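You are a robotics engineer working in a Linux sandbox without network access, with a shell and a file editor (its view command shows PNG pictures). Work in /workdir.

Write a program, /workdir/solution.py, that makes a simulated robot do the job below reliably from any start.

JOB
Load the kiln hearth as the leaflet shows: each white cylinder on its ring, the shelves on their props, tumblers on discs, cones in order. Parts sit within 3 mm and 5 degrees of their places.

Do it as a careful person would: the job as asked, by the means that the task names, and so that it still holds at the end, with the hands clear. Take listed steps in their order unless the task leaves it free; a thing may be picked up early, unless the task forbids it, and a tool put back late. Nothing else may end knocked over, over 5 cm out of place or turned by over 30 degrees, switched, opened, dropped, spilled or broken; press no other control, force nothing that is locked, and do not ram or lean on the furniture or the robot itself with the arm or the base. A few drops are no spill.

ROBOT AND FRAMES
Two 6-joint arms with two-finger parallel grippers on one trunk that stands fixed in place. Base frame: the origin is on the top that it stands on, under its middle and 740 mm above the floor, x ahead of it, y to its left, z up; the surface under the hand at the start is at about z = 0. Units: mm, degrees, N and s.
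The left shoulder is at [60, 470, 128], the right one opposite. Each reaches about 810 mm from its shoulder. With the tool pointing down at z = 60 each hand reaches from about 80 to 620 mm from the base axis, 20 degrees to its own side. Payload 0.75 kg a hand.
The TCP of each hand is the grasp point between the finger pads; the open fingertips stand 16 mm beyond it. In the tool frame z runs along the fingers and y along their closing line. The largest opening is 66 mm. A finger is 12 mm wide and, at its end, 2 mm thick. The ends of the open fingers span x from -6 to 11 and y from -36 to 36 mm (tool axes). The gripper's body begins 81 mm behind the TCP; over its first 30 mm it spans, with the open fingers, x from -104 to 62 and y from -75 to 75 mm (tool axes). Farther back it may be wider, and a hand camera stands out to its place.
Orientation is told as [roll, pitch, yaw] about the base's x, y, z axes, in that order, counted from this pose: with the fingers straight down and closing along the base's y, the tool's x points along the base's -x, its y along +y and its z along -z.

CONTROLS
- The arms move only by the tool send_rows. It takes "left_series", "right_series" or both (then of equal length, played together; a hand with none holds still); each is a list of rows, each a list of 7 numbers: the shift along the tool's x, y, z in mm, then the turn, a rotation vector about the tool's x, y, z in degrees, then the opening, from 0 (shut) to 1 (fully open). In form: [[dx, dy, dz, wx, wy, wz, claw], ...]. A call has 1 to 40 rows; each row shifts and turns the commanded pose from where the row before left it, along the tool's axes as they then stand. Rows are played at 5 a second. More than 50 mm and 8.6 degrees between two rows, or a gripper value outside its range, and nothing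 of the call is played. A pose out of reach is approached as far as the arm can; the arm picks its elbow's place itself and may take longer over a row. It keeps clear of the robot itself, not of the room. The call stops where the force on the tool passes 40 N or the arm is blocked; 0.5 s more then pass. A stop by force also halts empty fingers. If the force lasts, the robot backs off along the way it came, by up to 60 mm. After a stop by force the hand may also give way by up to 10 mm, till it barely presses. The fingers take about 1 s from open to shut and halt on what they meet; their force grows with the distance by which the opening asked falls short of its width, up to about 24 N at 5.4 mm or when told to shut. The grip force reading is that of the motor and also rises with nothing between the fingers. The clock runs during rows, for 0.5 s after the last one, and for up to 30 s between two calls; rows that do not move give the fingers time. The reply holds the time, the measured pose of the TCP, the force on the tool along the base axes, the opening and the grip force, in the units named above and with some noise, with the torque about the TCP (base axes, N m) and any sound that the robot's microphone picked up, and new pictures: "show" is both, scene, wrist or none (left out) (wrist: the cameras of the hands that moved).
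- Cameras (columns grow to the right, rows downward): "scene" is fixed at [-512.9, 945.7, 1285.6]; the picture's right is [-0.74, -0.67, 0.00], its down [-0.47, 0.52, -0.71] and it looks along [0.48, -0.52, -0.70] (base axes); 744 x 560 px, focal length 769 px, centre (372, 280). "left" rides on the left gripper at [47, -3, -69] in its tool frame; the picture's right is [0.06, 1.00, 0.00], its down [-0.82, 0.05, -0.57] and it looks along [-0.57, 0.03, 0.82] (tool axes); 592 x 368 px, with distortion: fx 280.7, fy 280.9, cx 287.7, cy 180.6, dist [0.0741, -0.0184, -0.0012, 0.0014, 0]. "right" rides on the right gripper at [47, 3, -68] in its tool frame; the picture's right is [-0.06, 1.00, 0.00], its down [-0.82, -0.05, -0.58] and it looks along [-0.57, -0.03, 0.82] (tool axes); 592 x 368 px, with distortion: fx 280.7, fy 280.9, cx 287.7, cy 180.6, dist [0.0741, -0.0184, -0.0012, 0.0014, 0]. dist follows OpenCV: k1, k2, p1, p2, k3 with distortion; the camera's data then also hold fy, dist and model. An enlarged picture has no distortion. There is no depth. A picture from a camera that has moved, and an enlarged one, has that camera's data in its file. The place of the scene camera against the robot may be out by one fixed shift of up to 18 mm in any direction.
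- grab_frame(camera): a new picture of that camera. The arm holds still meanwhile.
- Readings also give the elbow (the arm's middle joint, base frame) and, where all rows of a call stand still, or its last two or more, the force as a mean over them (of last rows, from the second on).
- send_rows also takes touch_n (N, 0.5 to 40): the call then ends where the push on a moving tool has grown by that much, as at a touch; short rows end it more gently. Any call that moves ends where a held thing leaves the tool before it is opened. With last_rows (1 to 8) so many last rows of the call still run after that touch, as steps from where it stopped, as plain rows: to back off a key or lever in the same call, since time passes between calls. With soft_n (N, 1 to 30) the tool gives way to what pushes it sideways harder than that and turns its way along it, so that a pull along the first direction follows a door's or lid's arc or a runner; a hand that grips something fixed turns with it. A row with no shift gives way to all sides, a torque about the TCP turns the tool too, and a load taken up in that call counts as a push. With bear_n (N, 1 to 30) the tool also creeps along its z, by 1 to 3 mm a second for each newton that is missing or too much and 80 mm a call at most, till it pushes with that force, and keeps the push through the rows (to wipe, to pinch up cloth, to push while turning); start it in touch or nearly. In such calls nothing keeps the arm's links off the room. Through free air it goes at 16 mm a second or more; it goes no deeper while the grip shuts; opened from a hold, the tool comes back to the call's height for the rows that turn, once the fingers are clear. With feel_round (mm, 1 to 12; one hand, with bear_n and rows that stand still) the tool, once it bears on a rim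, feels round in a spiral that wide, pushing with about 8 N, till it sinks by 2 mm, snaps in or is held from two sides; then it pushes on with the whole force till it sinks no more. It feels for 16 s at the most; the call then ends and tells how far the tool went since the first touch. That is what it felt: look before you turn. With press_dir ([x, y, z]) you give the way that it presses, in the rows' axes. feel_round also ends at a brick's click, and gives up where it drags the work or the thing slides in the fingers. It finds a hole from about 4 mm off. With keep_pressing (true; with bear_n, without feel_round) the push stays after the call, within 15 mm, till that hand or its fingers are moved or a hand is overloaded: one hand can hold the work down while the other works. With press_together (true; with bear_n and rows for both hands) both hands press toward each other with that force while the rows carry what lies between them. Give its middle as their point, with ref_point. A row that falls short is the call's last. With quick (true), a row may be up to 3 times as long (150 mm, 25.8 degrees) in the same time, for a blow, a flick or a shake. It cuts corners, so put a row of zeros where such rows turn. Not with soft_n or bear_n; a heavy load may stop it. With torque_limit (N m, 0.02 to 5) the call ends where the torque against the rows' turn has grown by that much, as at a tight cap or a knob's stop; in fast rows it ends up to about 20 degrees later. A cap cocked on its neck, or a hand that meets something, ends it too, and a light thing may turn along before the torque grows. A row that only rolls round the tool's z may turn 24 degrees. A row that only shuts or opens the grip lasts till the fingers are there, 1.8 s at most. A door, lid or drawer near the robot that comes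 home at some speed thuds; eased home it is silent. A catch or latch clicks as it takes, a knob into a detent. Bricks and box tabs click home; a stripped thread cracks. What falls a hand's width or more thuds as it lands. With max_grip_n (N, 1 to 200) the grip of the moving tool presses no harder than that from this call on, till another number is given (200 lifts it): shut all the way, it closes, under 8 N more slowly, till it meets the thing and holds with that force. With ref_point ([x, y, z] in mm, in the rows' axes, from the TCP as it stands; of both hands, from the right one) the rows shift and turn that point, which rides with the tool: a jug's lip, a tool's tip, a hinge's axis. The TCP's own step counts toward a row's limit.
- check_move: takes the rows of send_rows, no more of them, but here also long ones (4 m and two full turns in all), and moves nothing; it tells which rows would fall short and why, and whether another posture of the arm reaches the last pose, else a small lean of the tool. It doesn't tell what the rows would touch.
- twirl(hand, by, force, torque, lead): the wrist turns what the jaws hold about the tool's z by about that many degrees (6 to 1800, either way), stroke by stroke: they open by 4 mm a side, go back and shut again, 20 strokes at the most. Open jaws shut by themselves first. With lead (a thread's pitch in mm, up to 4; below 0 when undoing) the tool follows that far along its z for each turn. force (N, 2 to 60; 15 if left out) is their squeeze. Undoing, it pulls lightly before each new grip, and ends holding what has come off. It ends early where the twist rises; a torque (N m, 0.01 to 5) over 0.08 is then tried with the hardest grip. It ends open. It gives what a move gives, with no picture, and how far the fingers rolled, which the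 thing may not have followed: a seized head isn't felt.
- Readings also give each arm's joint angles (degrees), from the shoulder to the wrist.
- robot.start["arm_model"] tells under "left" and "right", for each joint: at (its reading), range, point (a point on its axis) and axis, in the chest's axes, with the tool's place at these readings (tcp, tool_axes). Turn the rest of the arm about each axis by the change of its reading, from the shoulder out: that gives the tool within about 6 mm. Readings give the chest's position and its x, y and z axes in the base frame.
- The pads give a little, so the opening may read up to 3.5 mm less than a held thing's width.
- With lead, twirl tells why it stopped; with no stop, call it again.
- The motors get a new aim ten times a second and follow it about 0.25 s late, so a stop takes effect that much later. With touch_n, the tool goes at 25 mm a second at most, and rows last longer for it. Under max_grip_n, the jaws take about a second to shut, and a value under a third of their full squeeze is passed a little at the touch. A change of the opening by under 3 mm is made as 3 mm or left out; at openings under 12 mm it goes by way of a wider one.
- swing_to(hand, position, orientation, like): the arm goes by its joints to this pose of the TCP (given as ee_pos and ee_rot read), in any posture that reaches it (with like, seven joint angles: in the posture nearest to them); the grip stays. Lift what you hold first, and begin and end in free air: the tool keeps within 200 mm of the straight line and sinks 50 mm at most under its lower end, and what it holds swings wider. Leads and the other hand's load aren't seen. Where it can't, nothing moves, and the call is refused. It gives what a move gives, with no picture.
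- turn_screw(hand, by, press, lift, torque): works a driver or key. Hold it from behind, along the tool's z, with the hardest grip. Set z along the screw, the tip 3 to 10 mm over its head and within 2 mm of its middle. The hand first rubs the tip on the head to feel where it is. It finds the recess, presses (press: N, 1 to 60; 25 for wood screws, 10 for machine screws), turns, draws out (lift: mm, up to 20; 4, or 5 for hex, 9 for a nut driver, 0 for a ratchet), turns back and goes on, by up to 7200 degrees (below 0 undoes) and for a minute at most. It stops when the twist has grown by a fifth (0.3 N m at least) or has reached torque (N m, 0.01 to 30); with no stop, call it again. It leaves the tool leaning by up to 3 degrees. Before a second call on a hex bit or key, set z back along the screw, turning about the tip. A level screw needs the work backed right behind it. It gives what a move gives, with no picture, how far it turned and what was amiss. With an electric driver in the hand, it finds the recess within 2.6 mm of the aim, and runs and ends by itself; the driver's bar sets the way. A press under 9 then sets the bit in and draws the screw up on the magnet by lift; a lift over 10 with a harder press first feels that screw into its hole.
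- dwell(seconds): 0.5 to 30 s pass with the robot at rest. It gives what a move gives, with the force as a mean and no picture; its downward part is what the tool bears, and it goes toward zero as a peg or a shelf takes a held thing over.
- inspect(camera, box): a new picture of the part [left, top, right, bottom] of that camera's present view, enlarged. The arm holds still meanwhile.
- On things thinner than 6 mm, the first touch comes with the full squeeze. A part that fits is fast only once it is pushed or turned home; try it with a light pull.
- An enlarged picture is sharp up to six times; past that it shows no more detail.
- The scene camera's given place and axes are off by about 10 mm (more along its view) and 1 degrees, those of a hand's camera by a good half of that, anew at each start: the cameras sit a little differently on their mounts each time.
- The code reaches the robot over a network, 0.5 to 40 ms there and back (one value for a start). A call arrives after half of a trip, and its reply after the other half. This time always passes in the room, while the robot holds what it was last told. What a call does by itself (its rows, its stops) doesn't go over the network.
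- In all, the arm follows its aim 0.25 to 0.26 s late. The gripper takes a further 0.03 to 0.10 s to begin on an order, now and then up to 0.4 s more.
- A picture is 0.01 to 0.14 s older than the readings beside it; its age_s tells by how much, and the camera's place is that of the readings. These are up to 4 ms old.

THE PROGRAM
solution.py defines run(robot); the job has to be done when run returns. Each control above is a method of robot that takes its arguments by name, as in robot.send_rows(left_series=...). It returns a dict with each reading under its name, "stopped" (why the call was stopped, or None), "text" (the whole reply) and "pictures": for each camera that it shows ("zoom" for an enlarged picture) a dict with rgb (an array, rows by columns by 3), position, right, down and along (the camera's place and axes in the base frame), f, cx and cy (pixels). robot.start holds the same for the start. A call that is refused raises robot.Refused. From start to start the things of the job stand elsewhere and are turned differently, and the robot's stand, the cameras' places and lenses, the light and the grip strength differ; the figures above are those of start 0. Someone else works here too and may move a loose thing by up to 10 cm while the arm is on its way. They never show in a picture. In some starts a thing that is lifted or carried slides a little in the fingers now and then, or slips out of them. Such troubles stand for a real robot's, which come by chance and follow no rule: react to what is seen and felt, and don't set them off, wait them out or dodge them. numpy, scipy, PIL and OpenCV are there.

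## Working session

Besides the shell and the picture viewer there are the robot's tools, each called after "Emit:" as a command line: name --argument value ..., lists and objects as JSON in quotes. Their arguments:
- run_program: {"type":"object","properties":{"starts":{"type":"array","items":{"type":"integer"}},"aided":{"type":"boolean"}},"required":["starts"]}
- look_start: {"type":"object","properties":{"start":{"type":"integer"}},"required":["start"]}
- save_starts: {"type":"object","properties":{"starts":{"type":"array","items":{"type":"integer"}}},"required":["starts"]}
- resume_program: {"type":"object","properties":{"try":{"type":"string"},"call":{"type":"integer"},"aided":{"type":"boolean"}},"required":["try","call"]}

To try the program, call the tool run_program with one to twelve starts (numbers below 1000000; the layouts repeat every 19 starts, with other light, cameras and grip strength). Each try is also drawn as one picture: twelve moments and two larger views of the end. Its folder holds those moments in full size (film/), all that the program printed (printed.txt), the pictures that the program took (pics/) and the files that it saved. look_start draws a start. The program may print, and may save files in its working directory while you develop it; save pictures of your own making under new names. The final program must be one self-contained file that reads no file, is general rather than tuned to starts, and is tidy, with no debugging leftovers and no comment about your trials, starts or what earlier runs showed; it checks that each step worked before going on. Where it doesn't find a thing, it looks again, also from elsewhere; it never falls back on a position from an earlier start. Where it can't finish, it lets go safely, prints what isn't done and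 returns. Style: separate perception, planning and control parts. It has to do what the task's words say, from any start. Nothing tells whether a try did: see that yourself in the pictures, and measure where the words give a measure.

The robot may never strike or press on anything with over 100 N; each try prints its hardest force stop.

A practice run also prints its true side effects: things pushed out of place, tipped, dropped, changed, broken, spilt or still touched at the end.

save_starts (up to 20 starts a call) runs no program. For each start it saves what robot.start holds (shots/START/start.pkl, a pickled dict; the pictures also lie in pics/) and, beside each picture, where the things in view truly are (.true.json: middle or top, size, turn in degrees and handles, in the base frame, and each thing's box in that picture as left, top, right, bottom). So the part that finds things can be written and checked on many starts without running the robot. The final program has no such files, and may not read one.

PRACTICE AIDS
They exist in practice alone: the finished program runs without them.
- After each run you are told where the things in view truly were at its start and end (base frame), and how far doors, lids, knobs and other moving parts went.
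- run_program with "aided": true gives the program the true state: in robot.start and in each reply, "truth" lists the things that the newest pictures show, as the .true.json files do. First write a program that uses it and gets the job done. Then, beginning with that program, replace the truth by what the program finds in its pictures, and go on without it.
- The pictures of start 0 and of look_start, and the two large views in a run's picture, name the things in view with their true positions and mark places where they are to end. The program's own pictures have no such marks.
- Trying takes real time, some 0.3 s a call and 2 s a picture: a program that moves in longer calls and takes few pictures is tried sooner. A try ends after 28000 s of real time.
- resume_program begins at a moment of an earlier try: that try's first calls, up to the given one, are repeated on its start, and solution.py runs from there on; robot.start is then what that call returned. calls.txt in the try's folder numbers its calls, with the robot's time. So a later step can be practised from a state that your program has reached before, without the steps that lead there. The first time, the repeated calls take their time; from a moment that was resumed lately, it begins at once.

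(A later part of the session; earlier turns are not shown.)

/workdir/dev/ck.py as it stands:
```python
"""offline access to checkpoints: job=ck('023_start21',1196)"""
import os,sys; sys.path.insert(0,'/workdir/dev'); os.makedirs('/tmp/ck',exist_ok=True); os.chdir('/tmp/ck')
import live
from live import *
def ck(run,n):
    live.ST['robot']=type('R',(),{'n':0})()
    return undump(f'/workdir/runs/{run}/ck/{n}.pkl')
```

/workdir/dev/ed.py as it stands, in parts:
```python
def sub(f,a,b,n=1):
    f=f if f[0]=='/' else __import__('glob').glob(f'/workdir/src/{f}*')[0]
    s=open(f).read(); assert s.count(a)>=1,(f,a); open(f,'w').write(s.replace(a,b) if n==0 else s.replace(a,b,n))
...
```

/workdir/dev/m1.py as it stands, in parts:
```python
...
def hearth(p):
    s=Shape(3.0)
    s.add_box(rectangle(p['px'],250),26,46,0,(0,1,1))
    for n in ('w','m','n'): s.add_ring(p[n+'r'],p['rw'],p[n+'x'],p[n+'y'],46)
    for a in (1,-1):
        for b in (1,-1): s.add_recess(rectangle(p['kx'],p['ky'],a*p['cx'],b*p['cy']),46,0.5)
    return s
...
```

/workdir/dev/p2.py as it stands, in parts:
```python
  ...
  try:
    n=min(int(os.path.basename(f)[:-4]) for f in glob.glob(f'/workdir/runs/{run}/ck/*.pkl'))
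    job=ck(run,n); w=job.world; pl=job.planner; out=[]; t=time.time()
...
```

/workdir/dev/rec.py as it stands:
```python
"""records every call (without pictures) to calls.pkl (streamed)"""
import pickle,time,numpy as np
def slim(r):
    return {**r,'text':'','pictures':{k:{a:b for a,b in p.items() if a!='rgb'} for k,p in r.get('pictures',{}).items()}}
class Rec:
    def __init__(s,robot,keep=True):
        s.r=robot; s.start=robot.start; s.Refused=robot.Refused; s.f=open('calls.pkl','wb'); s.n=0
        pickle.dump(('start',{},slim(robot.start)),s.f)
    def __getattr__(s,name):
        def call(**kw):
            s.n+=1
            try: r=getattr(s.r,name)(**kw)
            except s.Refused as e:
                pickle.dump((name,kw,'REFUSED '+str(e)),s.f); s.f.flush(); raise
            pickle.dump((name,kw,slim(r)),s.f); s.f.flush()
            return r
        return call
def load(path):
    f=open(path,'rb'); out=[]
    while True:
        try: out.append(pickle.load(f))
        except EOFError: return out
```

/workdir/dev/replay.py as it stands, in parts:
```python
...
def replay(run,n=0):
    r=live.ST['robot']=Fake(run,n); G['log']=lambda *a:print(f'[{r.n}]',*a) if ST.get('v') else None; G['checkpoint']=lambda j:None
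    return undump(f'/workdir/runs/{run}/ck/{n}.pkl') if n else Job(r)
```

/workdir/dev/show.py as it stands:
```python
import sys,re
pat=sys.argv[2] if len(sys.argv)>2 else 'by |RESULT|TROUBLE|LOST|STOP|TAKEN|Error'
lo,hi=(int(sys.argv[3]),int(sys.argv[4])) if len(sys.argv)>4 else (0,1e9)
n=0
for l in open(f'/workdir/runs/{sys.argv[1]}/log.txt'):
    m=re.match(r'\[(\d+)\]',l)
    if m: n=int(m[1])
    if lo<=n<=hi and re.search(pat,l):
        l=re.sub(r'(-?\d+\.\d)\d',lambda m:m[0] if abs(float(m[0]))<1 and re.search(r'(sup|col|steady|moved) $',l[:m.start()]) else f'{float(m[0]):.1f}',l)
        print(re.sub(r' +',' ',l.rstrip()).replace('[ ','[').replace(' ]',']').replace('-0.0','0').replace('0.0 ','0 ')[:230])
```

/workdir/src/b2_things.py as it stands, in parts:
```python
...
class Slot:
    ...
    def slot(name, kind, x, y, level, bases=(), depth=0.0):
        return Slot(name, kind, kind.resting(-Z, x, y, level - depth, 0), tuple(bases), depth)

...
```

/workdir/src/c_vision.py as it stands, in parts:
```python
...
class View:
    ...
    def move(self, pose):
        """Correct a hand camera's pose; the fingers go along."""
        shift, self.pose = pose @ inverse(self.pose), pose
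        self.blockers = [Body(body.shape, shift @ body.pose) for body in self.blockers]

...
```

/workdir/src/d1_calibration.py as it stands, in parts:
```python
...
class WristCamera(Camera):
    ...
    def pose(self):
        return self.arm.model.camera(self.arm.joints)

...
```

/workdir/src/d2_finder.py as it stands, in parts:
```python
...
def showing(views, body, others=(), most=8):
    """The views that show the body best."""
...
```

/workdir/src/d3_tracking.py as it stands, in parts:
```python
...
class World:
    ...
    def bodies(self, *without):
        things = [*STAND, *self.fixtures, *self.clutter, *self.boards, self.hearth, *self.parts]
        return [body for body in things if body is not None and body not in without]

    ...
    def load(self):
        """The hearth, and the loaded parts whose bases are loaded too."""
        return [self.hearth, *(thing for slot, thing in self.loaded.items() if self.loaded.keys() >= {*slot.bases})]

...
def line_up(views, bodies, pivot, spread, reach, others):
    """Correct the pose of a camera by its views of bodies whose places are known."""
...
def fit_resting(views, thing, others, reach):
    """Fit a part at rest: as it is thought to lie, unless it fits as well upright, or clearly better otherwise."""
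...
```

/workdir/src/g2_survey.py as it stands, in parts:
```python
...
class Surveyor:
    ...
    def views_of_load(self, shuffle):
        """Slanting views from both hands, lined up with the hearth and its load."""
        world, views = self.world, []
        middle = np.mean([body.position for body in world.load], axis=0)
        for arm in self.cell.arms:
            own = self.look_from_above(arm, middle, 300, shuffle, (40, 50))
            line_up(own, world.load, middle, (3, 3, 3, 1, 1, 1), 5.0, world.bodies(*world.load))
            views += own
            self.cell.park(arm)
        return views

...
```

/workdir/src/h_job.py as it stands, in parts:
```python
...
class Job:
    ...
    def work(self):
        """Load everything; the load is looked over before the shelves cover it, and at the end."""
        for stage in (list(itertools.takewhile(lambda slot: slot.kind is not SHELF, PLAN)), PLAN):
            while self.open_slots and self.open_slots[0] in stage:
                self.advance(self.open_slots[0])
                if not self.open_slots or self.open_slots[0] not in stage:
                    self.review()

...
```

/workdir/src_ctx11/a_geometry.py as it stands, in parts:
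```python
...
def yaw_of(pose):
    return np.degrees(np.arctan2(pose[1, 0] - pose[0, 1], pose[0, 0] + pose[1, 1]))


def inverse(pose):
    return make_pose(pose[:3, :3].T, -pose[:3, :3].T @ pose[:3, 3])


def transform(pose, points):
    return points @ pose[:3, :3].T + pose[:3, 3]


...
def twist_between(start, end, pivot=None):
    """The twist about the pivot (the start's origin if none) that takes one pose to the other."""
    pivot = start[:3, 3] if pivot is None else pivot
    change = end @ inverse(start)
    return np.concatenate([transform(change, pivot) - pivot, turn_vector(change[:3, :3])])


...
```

```bash
cd /workdir; cat dev/replay.py | head -40; cat src/c_vision.py | sed -n 1,289p; ls runs/036_start147/snap | grep review
```

```text
"""offline replay of a run's recorded replies: job=replay(run, n) (n=0: from the start; else from checkpoint n)"""
from ck import *
import rec,glob
class Fake:
    class Refused(Exception): pass
    def __init__(s,run,n):
        s.d=f'/workdir/runs/{run}'; s.C=rec.load(s.d+'/calls.pkl'); s.n=n
        zs=sorted(glob.glob(s.d+'/pics/*_zoom.png'),key=lambda f:int(os.path.basename(f).split('_')[0])); s.z=dict(zip([i for i,c in enumerate(s.C) if c[0]=='inspect'],zs)); s.start=s.reply(0)
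    def reply(s,n):
        r=dict(s.C[n][2]); r['pictures']={k:{**p,'rgb':cv2.imread(s.z[n] if n else f'{s.d}/pics/000_{k}.png')[...,::-1].copy()} for k,p in r['pictures'].items()}; return r
    def __getattr__(s,name):
        def call(**kw):
            s.n+=1
            assert s.C[s.n][0]==name,f'diverged at {s.n}: {s.C[s.n][0]} vs {name}'
            return s.reply(s.n)
        return call
def replay(run,n=0):
    r=live.ST['robot']=Fake(run,n); G['log']=lambda *a:print(f'[{r.n}]',*a) if ST.get('v') else None; G['checkpoint']=lambda j:None
    return undump(f'/workdir/runs/{run}/ck/{n}.pkl') if n else Job(r)


# ======================================================================================================
# Perception: pictures and the fitting of models to their edges
# ======================================================================================================

FAINT_EDGE = 0.022     # change of colour per pixel, as a share of the brightness, at which an edge begins to count
TENSOR_UNIT = np.float32(2e-6)
EDGE_ERROR = 0.9       # pixels; generous, since the errors of neighbouring samples are alike


def camera_pose(picture):
    left, _, right = np.linalg.svd(np.column_stack([picture["right"], picture["down"], picture["along"]]))
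    return make_pose(left @ right, picture["position"])


def sample(image, pixels):
    """The image's values at rows of pixels."""
    return cv2.remap(image, pixels.astype(np.float32), None, cv2.INTER_LINEAR, borderMode=cv2.BORDER_CONSTANT)


class View:
    """An undistorted picture with its camera's pose and the robot's own bodies that may block it."""

    def __init__(self, picture, pose, blockers=(), neutral=(0.0, 0.0)):
        self.rgb = np.asarray(picture["rgb"], np.uint8)
        self.focal = float(picture["f"])
        self.centre = np.array([picture["cx"], picture["cy"]]) - 0.5
        self.size = np.array(self.rgb.shape[1::-1])
        self.pose = pose
        self.blockers = list(blockers)
        self.neutral = np.array(neutral)
        colour = cv2.GaussianBlur(self.rgb.astype(np.float32), (0, 0), 0.8)
        self.grey = cv2.cvtColor(colour, cv2.COLOR_RGB2GRAY).astype(np.uint8)
        level = 8 * (cv2.blur(self.grey.astype(np.float32), (7, 7)) + 40)[..., None]
        dx, dy = (cv2.Sobel(colour, cv2.CV_32F, *order) / level for order in ((1, 0), (0, 1)))
        tensor = cv2.GaussianBlur(np.dstack([dot(dx, dx), dot(dx, dy), dot(dy, dy)]), (0, 0), 0.8)
        largest = np.maximum(np.maximum(tensor[..., :1], tensor[..., 2:]) / TENSOR_UNIT / 32000, 1)
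        self.tensor = np.round(tensor / TENSOR_UNIT / largest).astype(np.int16)
        self.blanked = np.zeros_like(self.grey)
        self.charts = {}

    @property
    def eye(self):
        return self.pose[:3, 3]

    def move(self, pose):
        """Correct a hand camera's pose; the fingers go along."""
        shift, self.pose = pose @ inverse(self.pose), pose
        self.blockers = [Body(body.shape, shift @ body.pose) for body in self.blockers]

    @cached_property
    def clear(self):
        """A coarse map of the picture: 1 where the robot does not block it."""
        columns, rows = (np.linspace(0, size, size // 6, endpoint=False) + 3 for size in self.size)
        pixels = np.stack(np.meshgrid(columns, rows), -1)
        ground = self.on_level(pixels.reshape(-1, 2), 0.0)
        blocked = np.any([body.hides(ground, self.eye, 1.5) for body in self.blockers] + [ground[:, 0] > 1e4], axis=0)
        return (~blocked).reshape(pixels.shape[:2]).astype(np.float32)

    def project(self, points):
        """Pixels and depths of points."""
        local = (points - self.eye) @ self.pose[:3, :3]
        return self.focal * local[..., :2] / np.maximum(local[..., 2:], 1.0) + self.centre, local[..., 2]

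    def rays(self, pixels):
        flat = (np.asarray(pixels, float) - self.centre) / self.focal
        return np.concatenate([flat, np.ones_like(flat[..., :1])], -1) @ self.pose[:3, :3].T

    def on_level(self, pixels, z):
        rays = self.rays(pixels)
        return self.eye + rays * ((z - self.eye[2]) / np.minimum(rays[..., 2:], -1e-3))

    def contains(self, points, border=3):
        pixels, depth = self.project(points)
        return (depth > 20) & np.all((pixels > border) & (pixels < self.size - 1 - border), axis=-1)

    def open_to(self, points, others):
        """Like sees, but quick and rough for many points near the table."""
        seen = self.contains(points)
        cells = (self.project(points[seen])[0] / self.size * self.clear.shape[::-1]).astype(int)
        seen[seen] = self.clear[cells[:, 1], cells[:, 0]] > 0
        for body in others:
            seen[seen] = ~body.hides(points[seen], self.eye, 0.0)
        return seen

    def sees(self, points, others=(), margin=1.0):
        seen = self.contains(points)
        for body in [*self.blockers, *others]:
            if seen.any():
                seen[seen] = ~body.hides(points[seen] + 2.5 * margin * unit(self.eye - points[seen]), self.eye, margin)
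        return seen

    def tints(self, points):
        """The colours at points in the picture, whatever their brightness and the camera's cast; NaN in glare."""
        columns, rows = np.round(self.project(points)[0]).astype(int).T
        rgb = sum(self.rgb[rows + i, columns + j].astype(np.float32) for i in (-1, 1) for j in (-1, 1))
        logs = np.log(rgb / 4 + 8)
        return np.where(rgb[:, 1:2] > 4 * 232, np.nan, logs[:, [0, 2]] - logs[:, [1]] - self.neutral)

    def edge_normals(self, points, tangents):
        """Pixels of edge points, the edges' normals in the picture, and the pixels moved per mm of shift."""
        pixels, depth = self.project(points)
        step = unit(self.project(points + 0.1 * tangents)[0] - pixels)
        normals = step[..., ::-1] * [1, -1]
        inward = -dot(normals, pixels - self.centre)[..., None] / self.focal
        gain = np.concatenate([normals, inward], -1) * (self.focal / np.maximum(depth, 1.0))[..., None]
        return pixels, normals, gain @ self.pose[:3, :3].T

    def edge_strength(self, pixels, normals):
        """How strongly the colour changes along the normals (and not across them) at rows of pixels."""
        nx, ny = normals[:, :1], normals[:, 1:]
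        xx, xy, yy = np.moveaxis(sample(self.tensor, pixels) * TENSOR_UNIT, -1, 0)
        across = nx * nx * xx + 2 * nx * ny * xy + ny * ny * yy
        return np.sqrt(np.maximum(4 * across - 3 * (xx + yy), 0))


@dataclass
class Edges:
    """Edge samples in the base frame."""
    points: np.ndarray
    tangents: np.ndarray
    bright: np.ndarray
    splits: np.ndarray
    weights: np.ndarray


def visible_edges(view, bodies, others=(), shift=np.eye(4)):
    """The edge samples of the bodies, moved by the shift, that the view shows; those seen end on count less."""
    moved = [Body(body.shape, shift @ body.pose) for body in bodies]
    found = []
    for body in moved:
        eye = transform(inverse(body.pose), view.eye)
        points, *directions, weights = body.shape.edges_seen_from(eye)
        weights = weights * np.minimum(1.6 * np.linalg.norm(cross(directions[0], unit(eye - points)), axis=1), 1)
        keep = (weights > 0) & view.contains(transform(body.pose, points))
        if len(body.shape.solids) > 1 and keep.any():
            lifted = points[keep] + 0.5 * unit(eye - points[keep])
            keep[keep] = ~np.any([solid.blocks(lifted, eye, -0.8) for solid in body.shape.solids], axis=0)
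        if keep.any():
            keep[keep] = view.sees(transform(body.pose, points[keep]), [*others, *(b for b in moved if b is not body)])
        found.append([transform(body.pose, points[keep]), *(d[keep] @ body.pose[:3, :3].T for d in directions),
                      weights[keep]])
    return Edges(*(np.concatenate(column) for column in zip(*found)))


def blank_edges(view, bodies, others):
    """Blank the edges of known bodies in a view, lest they be taken for those of a part in front of them."""
    for body in bodies:
        edges = visible_edges(view, [body], [other for other in [*bodies, *others] if other is not body])
        if len(edges.points):
            ends = edges.points[:, None] + edges.tangents[:, None] * [[-0.55], [0.55]] * body.shape.spacing
            pixels, depth = view.project(ends)
            width = int(max(4.0, (0.8 + edges.splits.any()) * view.focal / depth.mean()))
            cv2.polylines(view.blanked, list(np.round(8 * pixels).astype(np.int32)), False, 1, width, shift=3)


def match_edges(view, edges, shift, reach):
    """For each sample: the pixels to the likeliest edge within the reach (mm), how sure that is, and its weight."""
    points, rotation = transform(shift, edges.points), shift[:3, :3]
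    pixels, normals, gain = view.edge_normals(points, edges.tangents @ rotation.T)
    spread = np.clip(0.5 * reach * np.linalg.norm(gain, axis=1), 1.0, 30.0)[:, None]
    span = int(2 * spread.max()) + 2
    offsets = np.arange(-span, span + 1.0)
    rows = pixels[:, None] + offsets[:, None] * normals[:, None]
    splits = dot(gain, edges.splits @ rotation.T)[:, None]
    if splits.any():
        pair = sum(view.edge_strength(rows + side * (splits * normals)[:, None], normals) for side in (1, -1))
        strength = pair / (1 + np.exp(-0.5 * splits ** 2))
    else:
        strength = view.edge_strength(rows, normals)
    brighter = np.sign(dot(gain, edges.bright @ rotation.T))[:, None]
    before, middle, after = strength[:, :-2], strength[:, 1:-1], strength[:, 2:]
    peaks = (middle > before) & (middle >= after) & (np.abs(offsets[1:-1]) < 2 * spread + 1)
    grey = sample(view.grey, rows).astype(float)
    free = sample(view.blanked, rows) == 0
    peaks &= (brighter * (grey[:, 2:] - grey[:, :-2]) >= 0) & free[:, 1:-1]
    rating = peaks * middle ** 0.7 * np.exp(-0.5 * (offsets[1:-1] / spread) ** 2)
    best = np.arange(len(points)), rating.argmax(1)
    curve = np.minimum(before[best] - 2 * middle[best] + after[best], -1e-9)
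    distance = offsets[1:-1][best[1]] + np.clip(0.5 * (before[best] - after[best]) / curve, -0.5, 0.5)
    sure = peaks[best] * middle[best] ** 2 / (middle[best] ** 2 + FAINT_EDGE ** 2)
    return points, gain, distance, sure, spread[:, 0], edges.weights * free[:, span]


@dataclass
class Fit:
    """The motion that brings models onto the pictures, and how well the pictures bear it out."""
    shift: np.ndarray
    pivot: np.ndarray
    information: np.ndarray
    evidence: float   # the weight of the edge samples that were found in the pictures
    expected: float   # the weight of those that should show

    @property
    def support(self):
        return self.evidence / max(self.expected, 1e-6)

    @property
    def merit(self):
        """The evidence for the models, less that against them."""
        return self.evidence - 0.35 * self.expected


def register(views, bodies, pivot, spread, reach, others=(), start=np.eye(4), play=0.2):
    """Find the rigid motion of the bodies that best lays their edges on those in the views.

    The spread says how far the motion may be expected to go: six standard deviations or their covariance.
    The play says by how many mm the views and the models may disagree.
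    """
    spread = np.asarray(spread, float)
    prior = np.diag(spread ** -2.0) if spread.ndim == 1 else np.linalg.inv(spread)
    twist = twist_between(np.eye(4), start, pivot)
    reaches = [reach * 0.6 ** i for i in range(12) if reach * 0.6 ** i > 3 * play] + [3 * play, 2.5 * play]
    for stage, reach in enumerate(reaches):
        shift = motion(twist, pivot)
        if stage in (0, len(reaches) // 2):
            seen = [(view, visible_edges(view, bodies, others, shift)) for view in views]
            seen, seen_at = [(view, edges) for view, edges in seen if len(edges.points)], inverse(shift)
        if not seen:
            return Fit(start, pivot, np.zeros((6, 6)), 0.0, 0.0)
        matches = [match_edges(view, edges, shift @ seen_at, reach) for view, edges in seen]
        points, gain, distance, sure, width, weights = (np.concatenate(column) for column in zip(*matches))
        jacobian = np.hstack([gain, np.radians(cross(points - pivot - twist[:3], gain))])
        noise = np.maximum(EDGE_ERROR, play * np.linalg.norm(gain, axis=1))
        step = np.zeros(6)
        for narrowing in (1.5, 0.8, 0.6, 0.5):
            miss = (distance - jacobian @ step) / np.maximum(narrowing * width, 0.7)
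            trust = weights * sure / (1 + miss ** 2) ** 2 / noise ** 2
            information = jacobian.T @ (jacobian * trust[:, None])
            step = np.linalg.solve(information + prior, jacobian.T @ (trust * distance) - prior @ twist)
        twist = np.concatenate([twist[:3] + step[:3], turn_vector(turn(step[3:]) @ turn(twist[3:]))])
    agree = weights * sure * np.exp(-0.5 * ((distance - jacobian @ step) / (1.2 * noise)) ** 2)
    return Fit(motion(twist, pivot), pivot, information, agree.sum(), weights.sum())


DIRECTIONS = 12


def edge_chart(view, cell):
    """Per edge direction and cell of pixels: how far the picture speaks for (+) or against (-) an edge there."""
    if "powers" not in view.charts:
        angles = np.arange(DIRECTIONS) * np.pi / DIRECTIONS
        mixes = np.column_stack([8 * np.cos(angles) ** 2 - 7, 8 * np.sin(2 * angles), 8 * np.sin(angles) ** 2 - 7])
        view.charts["powers"] = [cv2.transform(view.tensor, mix[None]) for mix in mixes]
    if cell not in view.charts:
        layers = []
        for power in view.charts["powers"]:
            power = cv2.dilate(power, np.ones((cell, cell), np.uint8), anchor=(0, 0))[::cell, ::cell]
            power = np.maximum(power, 0) * TENSOR_UNIT
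            layer = power / (power + FAINT_EDGE ** 2)
            layer = np.maximum(layer, 0.6 * cv2.dilate(layer, np.ones((3, 3), np.uint8)))
            layers.append(layer - 0.6 * cv2.blur(layer, (11, 11)) - 0.2)
        chart = np.array(layers)
        chart *= 100 * cv2.resize(view.clear, chart.shape[:0:-1], interpolation=cv2.INTER_AREA)
        view.charts[cell] = np.pad(np.round(chart).astype(np.int8), ((0, 0), (1, 1), (1, 1)))
    return view.charts[cell]


def rate_poses(view, shape, poses, offsets, step):
    """The evidence in one view for the shape at each pose (rows) moved by each offset (columns)."""
    rotations, positions = poses[:, :3, :3], poses[:, :3, 3]
    depth = view.project(positions.mean(0))[1]
    if depth < 40:
        return np.zeros((len(poses), len(offsets)))
    cell = int(np.clip(round(step * view.focal / depth), 2, 24))
    chart = edge_chart(view, cell)
    eyes = np.einsum("kji,kj->ki", rotations, view.eye - positions)
    points, tangents, _, _, weights = shape.edges_seen_from(eyes)
    strongest = np.argsort(-weights, axis=1, kind="stable")[:, :int((weights > 0).sum(1).max())]
    weights = np.take_along_axis(weights, strongest, 1).astype(np.float32)
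    points = np.take_along_axis(points, strongest[..., None], 1) @ rotations.transpose(0, 2, 1) + positions[:, None]
    normals = view.edge_normals(points, tangents[strongest] @ rotations.transpose(0, 2, 1))[1]
    layer = np.round(np.arctan2(normals[..., 1], normals[..., 0]) / np.pi * DIRECTIONS).astype(np.int32) % DIRECTIONS
    local = ((points - view.eye) @ view.pose[:3, :3]).astype(np.float32)
    moves = (offsets @ view.pose[:3, :3]).astype(np.float32)
    origin = ((view.centre + 0.5) / cell + 1).astype(np.float32)
    _, height, width = chart.shape
    ratings = np.empty((len(poses), len(offsets)))
    batch = max(1, 100000 // (len(offsets) * local.shape[1]))
    for first in range(0, len(poses), batch):
        rows = slice(first, first + batch)
        x, y, z = (local[rows, None, :, i] + moves[:, i, None] for i in range(3))
        scale = np.float32(view.focal / cell) / np.maximum(z, 10)
        column = np.clip(x * scale + origin[0], 0, width - 1).astype(np.int32)
        row = np.clip(y * scale + origin[1], 0, height - 1).astype(np.int32)
        found = chart.ravel()[(layer[rows, None] * height + row) * width + column]
        ratings[rows] = (found.astype(np.float32) @ weights[rows, :, None])[..., 0] / 100
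    return ratings
0460_review.pkl
0460_review0.jpg
0460_review1.jpg
0460_review2.jpg
0460_review3.jpg
0460_review4.jpg
0460_review5.jpg
0460_review6.jpg
0460_review7.jpg
0993_review.pkl
0993_review0.jpg
0993_review1.jpg
0993_review2.jpg
0993_review3.jpg
0993_review4.jpg
0993_review5.jpg
0993_review6.jpg
0993_review7.jpg
```

```bash
cd /workdir; cat > dev/q1.py <<'EOF'
from replay import *
run=sys.argv[1]
n=max(int(os.path.basename(f)[:-4]) for f in glob.glob(f'/workdir/runs/{run}/ck/*.pkl'))
job=replay(run,n); w=job.world
got=[]
G['snap']=lambda name,views,*a:got.append(views) if name=='review' else None
def show(tag,poses):
    print(tag,' '.join(f"{s.name.split()[0][0]}{s.name.split()[-1][:3]} {transform(inverse(w.hearth.pose@s.pose),p[:3,3])[:2].round(1)}" for s,p in poses.items() if s.kind not in CONES).replace('[ ','[').replace('  ',' '))
show('before',{s:t.pose for s,t in w.loaded.items()})
job.work()
show('review',{s:t.pose for s,t in w.loaded.items()})
print('hearth',w.hearth.position,yaw_of(w.hearth.pose))
V=got[-1]
for name,ref in (('hearth',[w.hearth]),('low',w.load[:8])):
    for own in (V[:4],V[4:]):
        f=line_up(own,ref,w.hearth.position+130*Z,(3,3,3,1,1,1),3.0,w.bodies(*ref))
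        print('  ',name,twist_between(np.eye(4),f.shift,f.pivot).round(2),round(f.support,2),round(f.evidence),np.sqrt(np.diag(np.linalg.inv(f.information))).round(2))
    for tag,own in (('L',V[:4]),('R',V[4:]),('both',V)):
        show(name+tag,{s:fit_resting(showing(own,t,w.bodies(t)),t,w.bodies(t),4.0).shift@t.pose for s,t in w.loaded.items() if s in PLAN[7:]})
EOF
python dev/q1.py 036_start147
```

```text
before ncyl [0.4 0.1] wcyl [0.3 1. ] mcyl [-0.1 1.2] rpro [-0.2 0.1] fpro [-0.7 0.6] rpro [-0.3 0.4] fpro [-0.4 0.5] rshe [0.1 -0.5] fshe [0. 0.1] ldis [-0.7 -0.4] rdis [0.1 -0.7] gtum [-0.4 -0.6] btum [0.1 0.3] ppla [-0.2 -2.4] ttil [0.8 -0. ]
review ncyl [0.4 0.1] wcyl [0.3 1. ] mcyl [-0.1 1.2] rpro [-0.2 0.1] fpro [-0.6 0.7] rpro [-0.3 0.4] fpro [-0.1 0.4] rshe [-0.4 -0.6] fshe [0.2 -0.1] ldis [-0.2 -0.8] rdis [-0.8 -0.7] gtum [-0.1 -1. ] btum [0.6 -0.6] ppla [-0.3 -1.5] ttil [0.8 1. ]
hearth [369.23  35.57   0.  ] -0.33630969293384944
   hearth [ 0.46  0.16 -0.63 -0.15  0.33 -0.07] 0.84 164 [0.25 0.21 0.32 0.16 0.21 0.04]
   hearth [ 0.32  0.22  0.49 -0.29  0.33  0.06] 0.9 216 [0.21 0.16 0.2  0.13 0.16 0.05]
hearthL rshe [-1.2 -0.4] fshe [-0.4 0.3] ldis [-0.5 -1.3] rdis [-1. -1.4] gtum [0.2 -2.2] btum [0.8 -2.3] ppla [-0.6 -2.6] ttil [0.6 -0.2]
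hearthR rshe [-1.7 -1.9] fshe [-0.6 -1.4] ldis [-0.4 -1.5] rdis [-1.3 -1.6] gtum [-0.1 -0.8] btum [0.3 -0.9] ppla [-0.8 -2.3] ttil [0.1 0.4]
hearthboth rshe [-0.5 -1.3] fshe [-0.2 -0.6] ldis [-0.4 -1.5] rdis [-1. -1.4] gtum [-0.5 -1.5] btum [0. -1.2] ppla [-0.7 -2.4] ttil [0.3 0.6]
   low [-0.11 -0.23  0.18  0.14 -0.07  0.05] 0.8 322 [0.15 0.15 0.19 0.13 0.13 0.03]
   low [-0.05  0.08  0.02 -0.05 -0.02 -0.04] 0.86 399 [0.13 0.12 0.16 0.1  0.11 0.02]
lowL rshe [-1.3 -0.1] fshe [-0.3 0.7] ldis [-0.5 -1. ] rdis [-1. -1.1] gtum [0.4 -1.9] btum [0.9 -2. ] ppla [-0.5 -2. ] ttil [0.6 0.2]
lowR rshe [-1.7 -2. ] fshe [-0.5 -1.5] ldis [-0.4 -1.5] rdis [-1.2 -1.7] gtum [-0.1 -0.8] btum [0.3 -1. ] ppla [-0.8 -2.4] ttil [0.2 0.2]
lowboth rshe [-0.1 -1.4] fshe [-0. -0.8] ldis [-0.2 -1.2] rdis [-0.9 -1.4] gtum [-0.3 -1.3] btum [0.3 -1.1] ppla [-0.6 -2.1] ttil [0.5 0.5]
```

```bash
cd /workdir; sed -n 1,320p src/d2_finder.py | grep -n "def \|^class " ; grep -n "def overlap" -A12 src/*.py | head -30; for f in dev/q[2-7].py; do echo == $f; head -c 300 $f; done; ls -d runs/03[0-6]*
```

```text
13:def balance_colours(views):
26:def likeness(tints, kind):
35:def colour_match(views, thing, others):
49:def showing(views, body, others=(), most=8):
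58:class Scan:
61:    def __init__(self, shape, poses, places, step, views, coverage=1.0):
68:def run_scans(views, scans):
77:def patches(places, size):
83:def best_poses(scans, count, apart):
92:def find_fixtures(views, wanted, hearth):
112:def resting_places(grid, supports):
127:def busy(views, places):
142:def rest_scans(views, kind, down, places, sights):
177:class Candidate:
184:    def colour(self):
188:    def credible(self):
192:    def plain(self):
196:def examine(views, thing, others, reach=6.0, play=0.6):
200:    def fit_from(start, sink, lean):
214:def overlap(a, b, depth=4.0):
228:def blends_in(views, thing, others):
233:def ranked_candidates(views, kind, scans, count, others):
249:def best_explanation(views, candidates, missing, others):
263:def find_parts(views, missing, hints, grid, supports, others):
291:def find_clutter(views, known, table):
src/d2_finder.py:214:def overlap(a, b, depth=4.0):
src/d2_finder.py-215-    """Whether two bodies reach into each other, or a part has sunk into a fixture."""
src/d2_finder.py-216-    if not isinstance(b, Part):
src/d2_finder.py-217-        return b.distance(a.position[None])[0] < -2 or b.distance(a.corners).min() < -8
src/d2_finder.py-218-    if np.linalg.norm(a.position - b.position) > a.shape.bounds[1] + b.shape.bounds[1] + 20:
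src/d2_finder.py-219-        return False
src/d2_finder.py-220-    if {a.kind, b.kind} - {*CONES} == {PLAQUE} and abs(a.position[2] - b.position[2]) > 22:   # a cone in its socket
src/d2_finder.py-221-        return False
src/d2_finder.py-222-    inner = [np.vstack([transform(body.pose, s.centre + (s.surface - s.centre) * share)
src/d2_finder.py-223-                        for s in body.shape.solids for share in (1.0, 0.5, 0.0)]) for body in (a, b)]
src/d2_finder.py-224-    thin = min(np.ptp(s.corners, axis=0).min() for body in (a, b) for s in body.shape.solids)
src/d2_finder.py-225-    return min(a.distance(inner[1]).min(), b.distance(inner[0]).min()) < -min(depth, 0.4 * thin)
src/d2_finder.py-226-
== dev/q2.py
from ck import *
job=ck('031_start74',633); w=job.world
for t in w.loose:
    if t.kind is SHELF: print(t.position, angle_between(t.pose[:3,2],Z)); t.pose=seated(t); print(t.position)
t0=time.time()
pl=job.planner
for slot in job.open_slots[:2]:
    for k in range(4):
        tr=pl.next_transfer(slo== dev/q3.py
from ck import *
rng=np.random.default_rng(0)
for n in (123,840):
    job=ck('029_start67',n); w=job.world; pl=job.planner
    for p in w.parts: p.shape=p.kind.shape
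    t=[p for p in w.parts if p.kind is YELLOW][0]; P=t.pose.copy()
    print(n,P[:3,3],P[:3,2],w.hearth.position,yaw_of(w.hearth.pose)== dev/q4.py
from ck import *
run='033_start94'
job=ck(run,684); w=job.world
t=[p for p in w.parts if p.kind is PINK][0]
f=open(f'/workdir/runs/{run}/trace.pkl','rb'); T=[]
while True:
    try: T.append(pickle.load(f))
    except EOFError: break
for r in T:
    if 684<=r['n']<=815:
        arm=[a for a in job.ce== dev/q5.py
from ck import *
print({len(v) for v in SPIKES.values()})
job=ck('033_start105',795); w=job.world; pl=job.planner
t=[p for p in w.parts if p.kind is YELLOW][0]
print(t.pose, '\n', t.corners, w.hearth.pose, w.boards[1].pose)
rel=Relief(w.bodies(t)); g=GRASPS[YELLOW]; arm=job.cell.arms[1]
for s in YEL== dev/q6.py
from ck import *
live.ST['robot']=type('R',(),{'n':0})()
for run,n in (('033_start105',125),('033_start86',215)):
    views,w=undump(f'/tmp/views_{run}.pkl'); t=time.time()
    found=find_parts(views,w.missing,[],level_grid(*WORKTOP,GRID),w.supports,w.bodies())
    for c in found:
        if c.part.== dev/q7.py
from ck import *
rng=np.random.default_rng(int(sys.argv[1])); res=[]
job=ck('033_start94',811); w=job.world; pl=job.planner
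t=[p for p in w.parts if p.kind is PINK][0]; rel=Relief(w.bodies(t)); slot=job.open_slots[0]; t0=time.time()
while time.time()-t0<240:
    x,y,yaw=rng.uniform([150,-500,0],[520runs/030_start65
runs/030_start66
runs/030_start68
runs/030_start70
runs/030_start71
runs/031_start72
runs/031_start74
runs/031_start75
runs/031_start77
runs/031_start81
runs/032_start79
runs/032_start80
runs/032_start86
runs/032_start88
runs/032_start93
runs/033_start105
runs/033_start86
runs/033_start91
runs/033_start92
runs/033_start94
runs/034_start100
runs/034_start107
runs/034_start113
runs/034_start124
runs/034_start96
runs/035_start100
runs/035_start113
runs/035_start124
runs/035_start63
runs/036_start133
runs/036_start134
runs/036_start136
runs/036_start147
runs/036_start150
```

```bash
cd /workdir; cat > dev/slips.py <<'EOF'
import re,glob,sys
for d in sorted(glob.glob('/workdir/runs/0[2-9]*')):
    if d.split('/')[-1][:3]<sys.argv[1]: continue
    try: T=open(d+'/log.txt').read()
    except: continue
    for m in re.finditer(r'\[(\d+)\] LOST the (.*?) slipped out',T):
        before=T[:m.start()]; after=T[m.end():]
        tr=re.findall(r'\[(\d+)\] (.*?): .*? at (\[.*?\]) by (\w+)',before)[-1]
        pos=re.findall(tr[3]+r'_ee_pos: (\[.*?\])',before[before.rfind('CHECKPOINT'):])
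        f=re.findall(r'found (.*?) (\[.*?\]) tilt (\d+)',after[:after.find('CHECKPOINT')])
        r=lambda s:re.sub(r'\.\d*','',s).replace(',','')
        print(d.split('/')[-1].replace('start',''),m[2],'+%d'%(int(m[1])-int(tr[0])),r(tr[2]),r(pos[-1]) if pos else '','->',[(r(b),c) for a,b,c in f if a==m[2]][-1:])
EOF
python dev/slips.py 028
```

```text
028_58 green tumbler +14 [ 342 -351   35  ] [346 -351 101] -> [('[ 343 -352   35]', '1')]
028_58 plaque +15 [ 250 -348   16  ] [250 -341 71] -> [('[ 252 -347   16  ]', '1')]
028_69 prop +13 [157 366  37 ] [167 366 116] -> [('[157 366  37]', '0')]
029_63 pink cone +168 [ 104 -164   30  ] [332 79 161] -> [('[332  72 143]', '92')]
030_66 shelf +13 [370 227  22  ] [372 226 76] -> [('[372 227  20 ]', '1')]
033_86 prop +14 [199 125  37 ] [198 128 123] -> [('[198 127   38]', '0')]
033_86 plaque +19 [ 240  -136   16  ] [244 -132 57] -> [('[ 240 -138   15]', '1')]
034_100 prop +12 [166 243  13 ] [167 237 75] -> [('[168 244  16]', '92')]
034_113 plaque +19 [ 361 -478    7  ] [404 -397 111] -> [('[ 372 -451     6]', '0')]
035_100 prop +11 [197 536  37 ] [202 540 123] -> [('[297 152  61]', '93')]
036_133 medium cylinder +20 [ 206 -457   27  ] [208 -464 106] -> [('[ 237 -519    24]', '87')]
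036_133 shelf +15 [460 330  22  ] [465 324 85] -> [('[461 329  23]', '2')]
036_133 disc +16 [ 383 -137   13  ] [367 -136 194] -> [('[ 346 -154   13]', '1')]
036_133 disc +18 [ 346 -154   13  ] [319 -192 189] -> [('[ 327 -163   12]', '10')]
036_150 purple cone +17 [ 331 -537    3] [373 -498 82] -> [('[ 357 -529    3]', '93')]
036_150 purple cone +14 [ 357 -529    3] [368 -539 26] -> [('[ 370 -534    4]', '93')]
036_150 purple cone +13 [ 405  -495   12] [402 -511 60] -> [('[ 405 -501   12]', '93')]
```

```bash
cd /workdir; sed -i "s/^for name,ref in .*/for name,ref in (('hearth',[w.hearth]),):/; s/for tag,own in (('L',V\[:4\]),('R',V\[4:\]),('both',V)):/for tag,own in (('both',V),):/; s/if s.kind not in CONES)/if s in PLAN[7:15])/" dev/q1.py; for r in 133 136 134 150; do echo $r; python dev/q1.py 036_start$r 2>&1 | grep -v '^   hearth' ; done
```

```text
133
before rshe [0.7 0.6] fshe [0.5 -0.7] ldis [-0.2 0.1] rdis [0.4 0.7] gtum [-0.7 0.5] btum [-0.  0.5] ppla [1.2 0.7] ttil [0.1 -0.9]
review rshe [0.8 0.5] fshe [0.2 -0.8] ldis [0. 0.2] rdis [0.8 0.7] gtum [-0.1 0.4] btum [0.2 0.5] ppla [0.8 -0.1] ttil [0.3 -0.8]
hearth [371.32  51.68   0.  ] 1.5318221832769796
hearthboth rshe [1. -0.2] fshe [0.4 -0.9] ldis [0.1 -0.2] rdis [0.7 0. ] gtum [-0.1 -0.2] btum [-0.1 -0.4] ppla [-0.1 -0.4] ttil [0.4 -1.3]
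136
before rshe [0.6 0. ] fshe [-0.1 -0.5] ldis [0.1 -0.3] rdis [1.1 0.1] gtum [-0.7 0.4] btum [-0.5 0.1] ppla [0.1 -0.2] ttil [-0.2 0.3]
review rshe [0.4 0.1] fshe [0.1 -0.7] ldis [0. -0.2] rdis [0.9 0.4] gtum [-0.7 0.6] btum [-0.2 -0.1] ppla [0.4 0.1] ttil [0.2 -0.2]
hearth [365.49 -67.63   0.  ] 0.8703605468436828
hearthboth rshe [0.5 -0.1] fshe [0.1 -0.9] ldis [-0.2 -0. ] rdis [1. 0.4] gtum [-0.8 0.7] btum [-0. -0.2] ppla [0.2 0. ] ttil [0.2 -0.5]
134
before rshe [0.8 0.3] fshe [0.6 -0.1] ldis [0.1 0.5] rdis [-0.5 -0.1] gtum [-0.6 0. ] btum [-0.1 0. ] ppla [0.6 -0.5] ttil [0.4 0.8]
review rshe [0.6 0.3] fshe [0.6 -0.2] ldis [0. 0.5] rdis [-0.6 -0.1] gtum [-0.5 -0.1] btum [-0.  0.2] ppla [0.7 -0.2] ttil [0.5 0.8]
hearth [ 294.76 -113.15    0.  ] -3.309869236780441
hearthboth rshe [1.3 0.5] fshe [0.8 -1. ] ldis [0.6 0.4] rdis [0.1 -0.9] gtum [0.5 -0.5] btum [1.1 -0.5] ppla [1.4 -0.7] ttil [0.9 -0.2]
150
before rshe [0.3 -1. ] fshe [0.5 0.5] ldis [-0. -0.3] rdis [0.6 -1.3] gtum [-0.3 -0.6] btum [-0.3 -0.4] ppla [0.9 0. ] ttil [0.6 -0.4]
review rshe [0.2 -0.3] fshe [0.3 0.3] ldis [-0.1 -0.8] rdis [0.6 -0.8] gtum [-0.9 -0. ] btum [0.1 -0.2] ppla [0.7 -0.7] ttil [0.7 -0.4]
hearth [382.28 -66.53   0.  ] -3.0450552151795307
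hearthboth rshe [2.3 -0.2] fshe [-0.2 1. ] ldis [0.4 -1.1] rdis [3.5 -0.3] gtum [0.3 -0.9] btum [3.3 0.4] ppla [0.6 -0.8] ttil [0.2 0.5]
```

```bash
cd /workdir; cat > dev/q1.py <<'EOF'
from replay import *
TRUE={'133':[(.75,0),(.75,-.5),(-.3,0),(.8,0),(-.3,0),(-.2,0),(.45,-.5)],'136':[(.5,.25),(.5,-.25),(.5,-.75),(.5,.25),(-.5,.25),(-.5,-.75),(1.2,-.25)],
'134':[(1,.75),(1,.25),(.2,.8),(0,-.3),(.2,-.2),(0,.7),(.9,.3)],'150':[(.6,-.7),(.4,.7),(-.3,-.6),(.4,-.8),(-.3,.4),(-.6,.2),(1.3,-.2)],'147':[(-.7,-1.7),(.3,-.7),(.3,-1.7),(-.7,-1.7),(.3,-1.7),(.3,-1.7),(.3,-2.4)]}
for k in TRUE:
    run='036_start'+k
    n=max(int(os.path.basename(f)[:-4]) for f in glob.glob(f'/workdir/runs/{run}/ck/*.pkl'))
    job=replay(run,n); w=job.world
    got=[]
    G['snap']=lambda name,views,*a:got.append(views) if name=='review' else None
    def show(tag,poses):
        e=np.array([transform(inverse(w.hearth.pose@s.pose),poses[s][:3,3])[:2] for s in PLAN[7:14]])-TRUE[k]
        print(k,tag,'mean',e.mean(0).round(1),'rms',np.sqrt((e**2).sum(1).mean()).round(2),'max',np.linalg.norm(e,axis=1).max().round(1))
    show('before',{s:t.pose for s,t in w.loaded.items()})
    job.work()
    show('review',{s:t.pose for s,t in w.loaded.items()})
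    V=got[-1]; P=[v.pose for v in V]
    for name,ref,sp in (('hearth',[w.hearth],(3,3,3,1,1,1)),('low',w.load[:8],(3,3,3,1,1,1)),('low tight',w.load[:8],(1,1,.5,.3,.3,.3)),('props',[w.hearth,*w.load[4:8]],(1,1,.5,.3,.3,.3))):
        for v,p in zip(V,P): v.move(p)
        for own in (V[:4],V[4:]):
            f=line_up(own,ref,w.hearth.position+130*Z,sp,2.0,w.bodies(*ref))
            if name in('hearth','low'): print('      ',name,twist_between(np.eye(4),f.shift,f.pivot).round(1),round(f.support,2),round(f.evidence),np.sqrt(np.diag(np.linalg.inv(f.information)))[:3].round(2))
        show(name,{s:fit_resting(showing(V,t,w.bodies(t)),t,w.bodies(t),4.0).shift@t.pose for s,t in w.loaded.items() if s in PLAN[7:14]})
EOF
python dev/q1.py
```

```text
133 before mean [-0.   0.5] rms 0.75 max 1.4
133 review mean [0.1 0.4] rms 0.56 max 0.7
       hearth [ 0.8 -0.4 -1.  -0.2  0.5 -0.2] 0.77 163 [0.22 0.14 0.27]
       hearth [-0.1  0.4 -0.1 -0.2 -0.1 -0. ] 0.89 199 [0.23 0.19 0.21]
133 hearth mean [ 0.  -0.2] rms 0.4 max 0.5
       low [ 0.6 -0.3 -0.4 -0.   0.4 -0.1] 0.77 327 [0.13 0.11 0.19]
       low [-0.1  0.3 -0.  -0.2 -0.1  0. ] 0.85 358 [0.15 0.13 0.17]
133 low mean [0. 0.] rms 0.35 max 0.6
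133 low tight mean [0.1 0.1] rms 0.36 max 0.6
133 props mean [0.1 0.2] rms 0.38 max 0.7
136 before mean [-0.2  0.1] rms 0.66 max 1.1
136 review mean [-0.2  0.2] rms 0.61 max 0.9
       hearth [ 0.2 -0.1 -0.2  0.1  0.2 -0.2] 0.85 184 [0.19 0.16 0.2 ]
       hearth [-0.   0.1 -0.1 -0.1 -0.  -0.1] 0.87 190 [0.2  0.13 0.25]
136 hearth mean [-0.2  0.2] rms 0.75 max 1.1
       low [ 0.3 -0.4 -0.1  0.3  0.3 -0.1] 0.78 318 [0.16 0.15 0.15]
       low [ 0.   0.1 -0.1 -0.1 -0.  -0.1] 0.81 344 [0.12 0.11 0.18]
136 low mean [-0.2  0.2] rms 0.79 max 1.2
136 low tight mean [-0.1  0.2] rms 0.74 max 1.0
136 props mean [-0.1  0.2] rms 0.73 max 1.0
134 before mean [-0.3 -0.3] rms 0.62 max 0.9
134 review mean [-0.3 -0.3] rms 0.57 max 0.7
       hearth [-0.  -0.3  0.1  0.2  0.1  0.1] 0.88 220 [0.19 0.16 0.2 ]
       hearth [-0.1  0.1  0.2 -0.2 -0.1 -0. ] 0.62 123 [0.26 0.14 0.64]
134 hearth mean [-0.2 -0.2] rms 0.48 max 0.7
       low [ 0.  -0.2  0.2  0.2  0.1  0. ] 0.82 387 [0.13 0.12 0.16]
       low [-0.1  0.2 -0.3 -0.1 -0.1 -0. ] 0.7 263 [0.11 0.11 0.27]
134 low mean [-0.2 -0.2] rms 0.54 max 0.8
134 low tight mean [-0.2 -0.2] rms 0.53 max 0.7
134 props mean [-0.2 -0.2] rms 0.51 max 0.7
150 before mean [ 0.  -0.3] rms 0.6 max 1.0
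150 review mean [-0.1 -0.2] rms 0.59 max 0.8
       hearth [ 0.2 -0.2  0.1  0.2  0.2 -0. ] 0.89 220 [0.2  0.16 0.19]
       hearth [ 0.1 -0.2 -0.2  0.2 -0.   0. ] 0.65 143 [0.22 0.13 0.22]
150 hearth mean [-0.3  0.1] rms 0.67 max 0.9
       low [ 0.1 -0.2  0.1  0.2  0.1 -0. ] 0.81 358 [0.13 0.13 0.16]
       low [-0.1 -0.1 -0.3  0.2 -0.2 -0. ] 0.73 326 [0.1  0.1  0.16]
150 low mean [-0.1  0.2] rms 0.7 max 1.1
150 low tight mean [-0.1  0.1] rms 0.64 max 1.0
150 props mean [-0.1  0.1] rms 0.66 max 1.0
147 before mean [-0.1  1. ] rms 1.35 max 2.0
147 review mean [-0.1  0.9] rms 0.97 max 1.1
       hearth [ 0.5  0.2 -0.6 -0.2  0.3 -0.1] 0.84 164 [0.25 0.21 0.32]
       hearth [ 0.3  0.2  0.5 -0.3  0.3  0.1] 0.9 216 [0.21 0.16 0.2 ]
147 hearth mean [-0.5  0.2] rms 0.68 max 1.0
       low [ 0.3 -0.1 -0.4 -0.   0.2 -0. ] 0.8 318 [0.15 0.15 0.19]
       low [ 0.3  0.3  0.5 -0.3  0.3  0. ] 0.86 388 [0.13 0.12 0.16]
147 low mean [-0.3  0.3] rms 0.63 max 0.9
147 low tight mean [-0.2  0.5] rms 0.66 max 0.9
147 props mean [-0.2  0.5] rms 0.65 max 0.8
```

```bash
cd /workdir; python dev/show.py 036_start147 'plaque|RESULT|lowered' 765 993 | cut -c1-140; python dev/show.py 036_start147 '.' 745 766 | cut -c1-140
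```

```text
[765] RESULT plaque 2.9 mm 0.8 deg
[765] plaque: plaque at [324.8 75.2 133.] by left tilt 10 skew 0 cost 1.7 final True to [326.5 75.9 133.]
[794] lowered [0 0.3 2.0] [-1. 0.4 0.6 0.2 0.2 0.1] [3.6 -4.7 0.]
[799] lowered [-0.1 0.2 2.7] [-0.6 0.6 1.6 0.1 0.2 0.1] [-3. 4.2 -3.8]
[807] RESULT plaque 1.1 mm 0.2 deg
[840] lowered [-0.2 -0.3 2.7] [0.3 0.4 1.1 0.1 -0.1 -0.1] [6. 8.4 1.9]
[848] RESULT tile 0.9 mm 0 deg
[867] plaque [-0.2 0 -0. 0. -0. 0.3] 0.9/52
[871] plaque [0 0 0 0. 0. 0] 0.9/43
[875] plaque [0.1 0 -0. 0. 0. -0.1] 0.9/39
[880] lowered [0 0.1 7.7] [-0.2 0.1 0.3 -0.1 0.1 0.3] [7.7 13.6 3.9]
[883] plaque [0 0 0 0. 0. -0.1] 0.8/44
[888] plaque [0 0 0 0. 0. 0.1] 0.9/183
[889] RESULT yellow cone 0.3 mm 0 deg
[910] plaque [0.1 -2.0 0 0. -0. 0.1] 0.8/78
[914] plaque [0.1 0 0 -0. 0. 0.1] 0.8/54
[918] plaque [0 0 0 -0. 0. 0] 0.8/59
[927] lowered [0.8 0.5 12.5] [0.3 0.9 0.9 0.4 -0.2 -0.] [10.5 14.3 7.5]
[930] plaque [0.1 0 0 -0. 0. 0] 0.8/53
[935] plaque [0 0 0 -0. 0. 0] 0.8/159
[936] RESULT pink cone 0.4 mm 0.3 deg
[955] plaque [0 0 -0. 0. -0. 0.1] 0.8/64
[959] plaque [0 0 -0. 0. -0. 0.0] 0.8/39
[963] plaque [0 0 0 0. -0. 0.0] 0.8/40
[971] lowered [0.2 -0. 11.6] [-0.9 -0.1 0.8 -0.1 0 0.2] [-6.3 -8. -5.6]
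[974] plaque [0 -0.1 -0. -0. -0. 0] 0.9/45
[979] plaque [0 0 -0. 0. 0. -0.4] 0.8/131
[980] RESULT purple cone 0.5 mm 0.5 deg
[993] check plaque 0.7 sup 0.89/347
[747] drift [-0.3 -0.4 -0.5 0.1 -0.2 0.] sup 0.90 ev 95 scene [-0.1 0. 0.1] 0.7/312
[747] held steady 0.87/133 moved 0.89/135 [0 -0. -0.2 0.2 0 0.2]
[747] afar [-0.3 -0.3 -0.3 0.2 -0.2 -0.1] 0.9/129
[751] drift [-0.3 -0.8 1.5 0.1 -0.1 0.2] sup 0.91 ev 55 scene [0.1 -0.1 -0.1] 0.7/324
[751] held steady 0.68/103 moved 0.84/129 [0.4 0.3 -0.3 0.2 -0.1 0.0] TAKEN
[751] afar [0.8 0.1 1.2 -0.5 -0.1 0.3] 0.6/13
[756] settled after 4 [-0.2 -0.2 -0.3 -0.1 0 0.0]
[757] lowered [-0.2 -0.2 2.5] [-0.8 0.2 0.7 -0. 0.2 -0.1] [3. 5.2 -0.5]
[760] drift [0.1 -0.1 0.2 0 0 0.0] sup 0.93 ev 52 scene [0.1 -0.1 -0.2] 0.7/325
[760] held steady 0.33/50 moved 0.84/128 [-0.7 -0.7 0.9 -0.6 0.3 0.1] TAKEN
[760] afar [0.2 0 0.3 -0.1 -0.1 0.1] 0.8/18
[760] at goal [-1.4 0.2 -0.3 0.1 -0.3 -0.5]
[765] drift [0.1 0.1 1.0 -0.3 0.1 0.1] sup 0.85 ev 227 scene [-0. 0 -0.1] 0.7/368
[765] sight [-1.7 -0.7 0.1 -0.1 0 -0.8] sup 0.70 ev 220
[765] RESULT plaque 2.9 mm 0.8 deg
[765] CHECKPOINT t=882 cpu=78 mem=446
[765] plaque: plaque at [324.8 75.2 133.] by left tilt 10 skew 0 cost 1.7 final True to [326.5 75.9 133.]
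```

```bash
cd /workdir; cp -r src src_ctx12; cat dev/ed.py; cd dev; python - <<'EOF'
from ed import *
sub('h_job','''        """Load everything; the load is looked over before the shelves cover it, and at the end."""
        for stage in (list(itertools.takewhile(lambda slot: slot.kind is not SHELF, PLAN)), PLAN):
''','''        """Load everything; each layer is looked over before the next covers it, and all of them at the end."""
        for cover in (SHELF, DISC, YELLOW, None):
            stage = list(itertools.takewhile(lambda slot: slot.kind is not cover, PLAN))
''')
sub('g2_survey','''        """Slanting views from both hands, lined up with the hearth and its load."""''','''        """Slanting views from both hands, lined up with the load and then with its footing, where errors don't add up."""''')
sub('g2_survey','''            line_up(own, world.load, middle, (3, 3, 3, 1, 1, 1), 5.0, world.bodies(*world.load))
''','''            for bodies, spread, reach in ((world.load, 3.0, 5.0), (world.footing, 1.5, 1.8)):
                line_up(own, bodies, middle, np.repeat([spread, spread / 3], 3), reach, world.bodies(*bodies))
''')
sub('d3_tracking','''    @property
    def loose(self):''','''    @property
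    def footing(self):
        """The hearth, and the loaded parts that stand right on it."""
        return [self.hearth, *(thing for slot, thing in self.loaded.items() if not slot.bases)]

    @property
    def loose(self):''')
EOF
grep -n "Slanting" ../src/g2_survey.py | awk '{print length($0)}'
```

```text
def sub(f,a,b,n=1):
    f=f if f[0]=='/' else __import__('glob').glob(f'/workdir/src/{f}*')[0]
    s=open(f).read(); assert s.count(a)>=1,(f,a); open(f,'w').write(s.replace(a,b) if n==0 else s.replace(a,b,n))
def between(f,a,b,new):
    """replace from the start of a up to (not including) b; b=None: to the end"""
    f=f if f[0]=='/' else __import__('glob').glob(f'/workdir/src/{f}*')[0]
    s=open(f).read(); i=s.index(a); j=len(s) if b is None else s.index(b,i+1); open(f,'w').write(s[:i]+new+s[j:])
126
```

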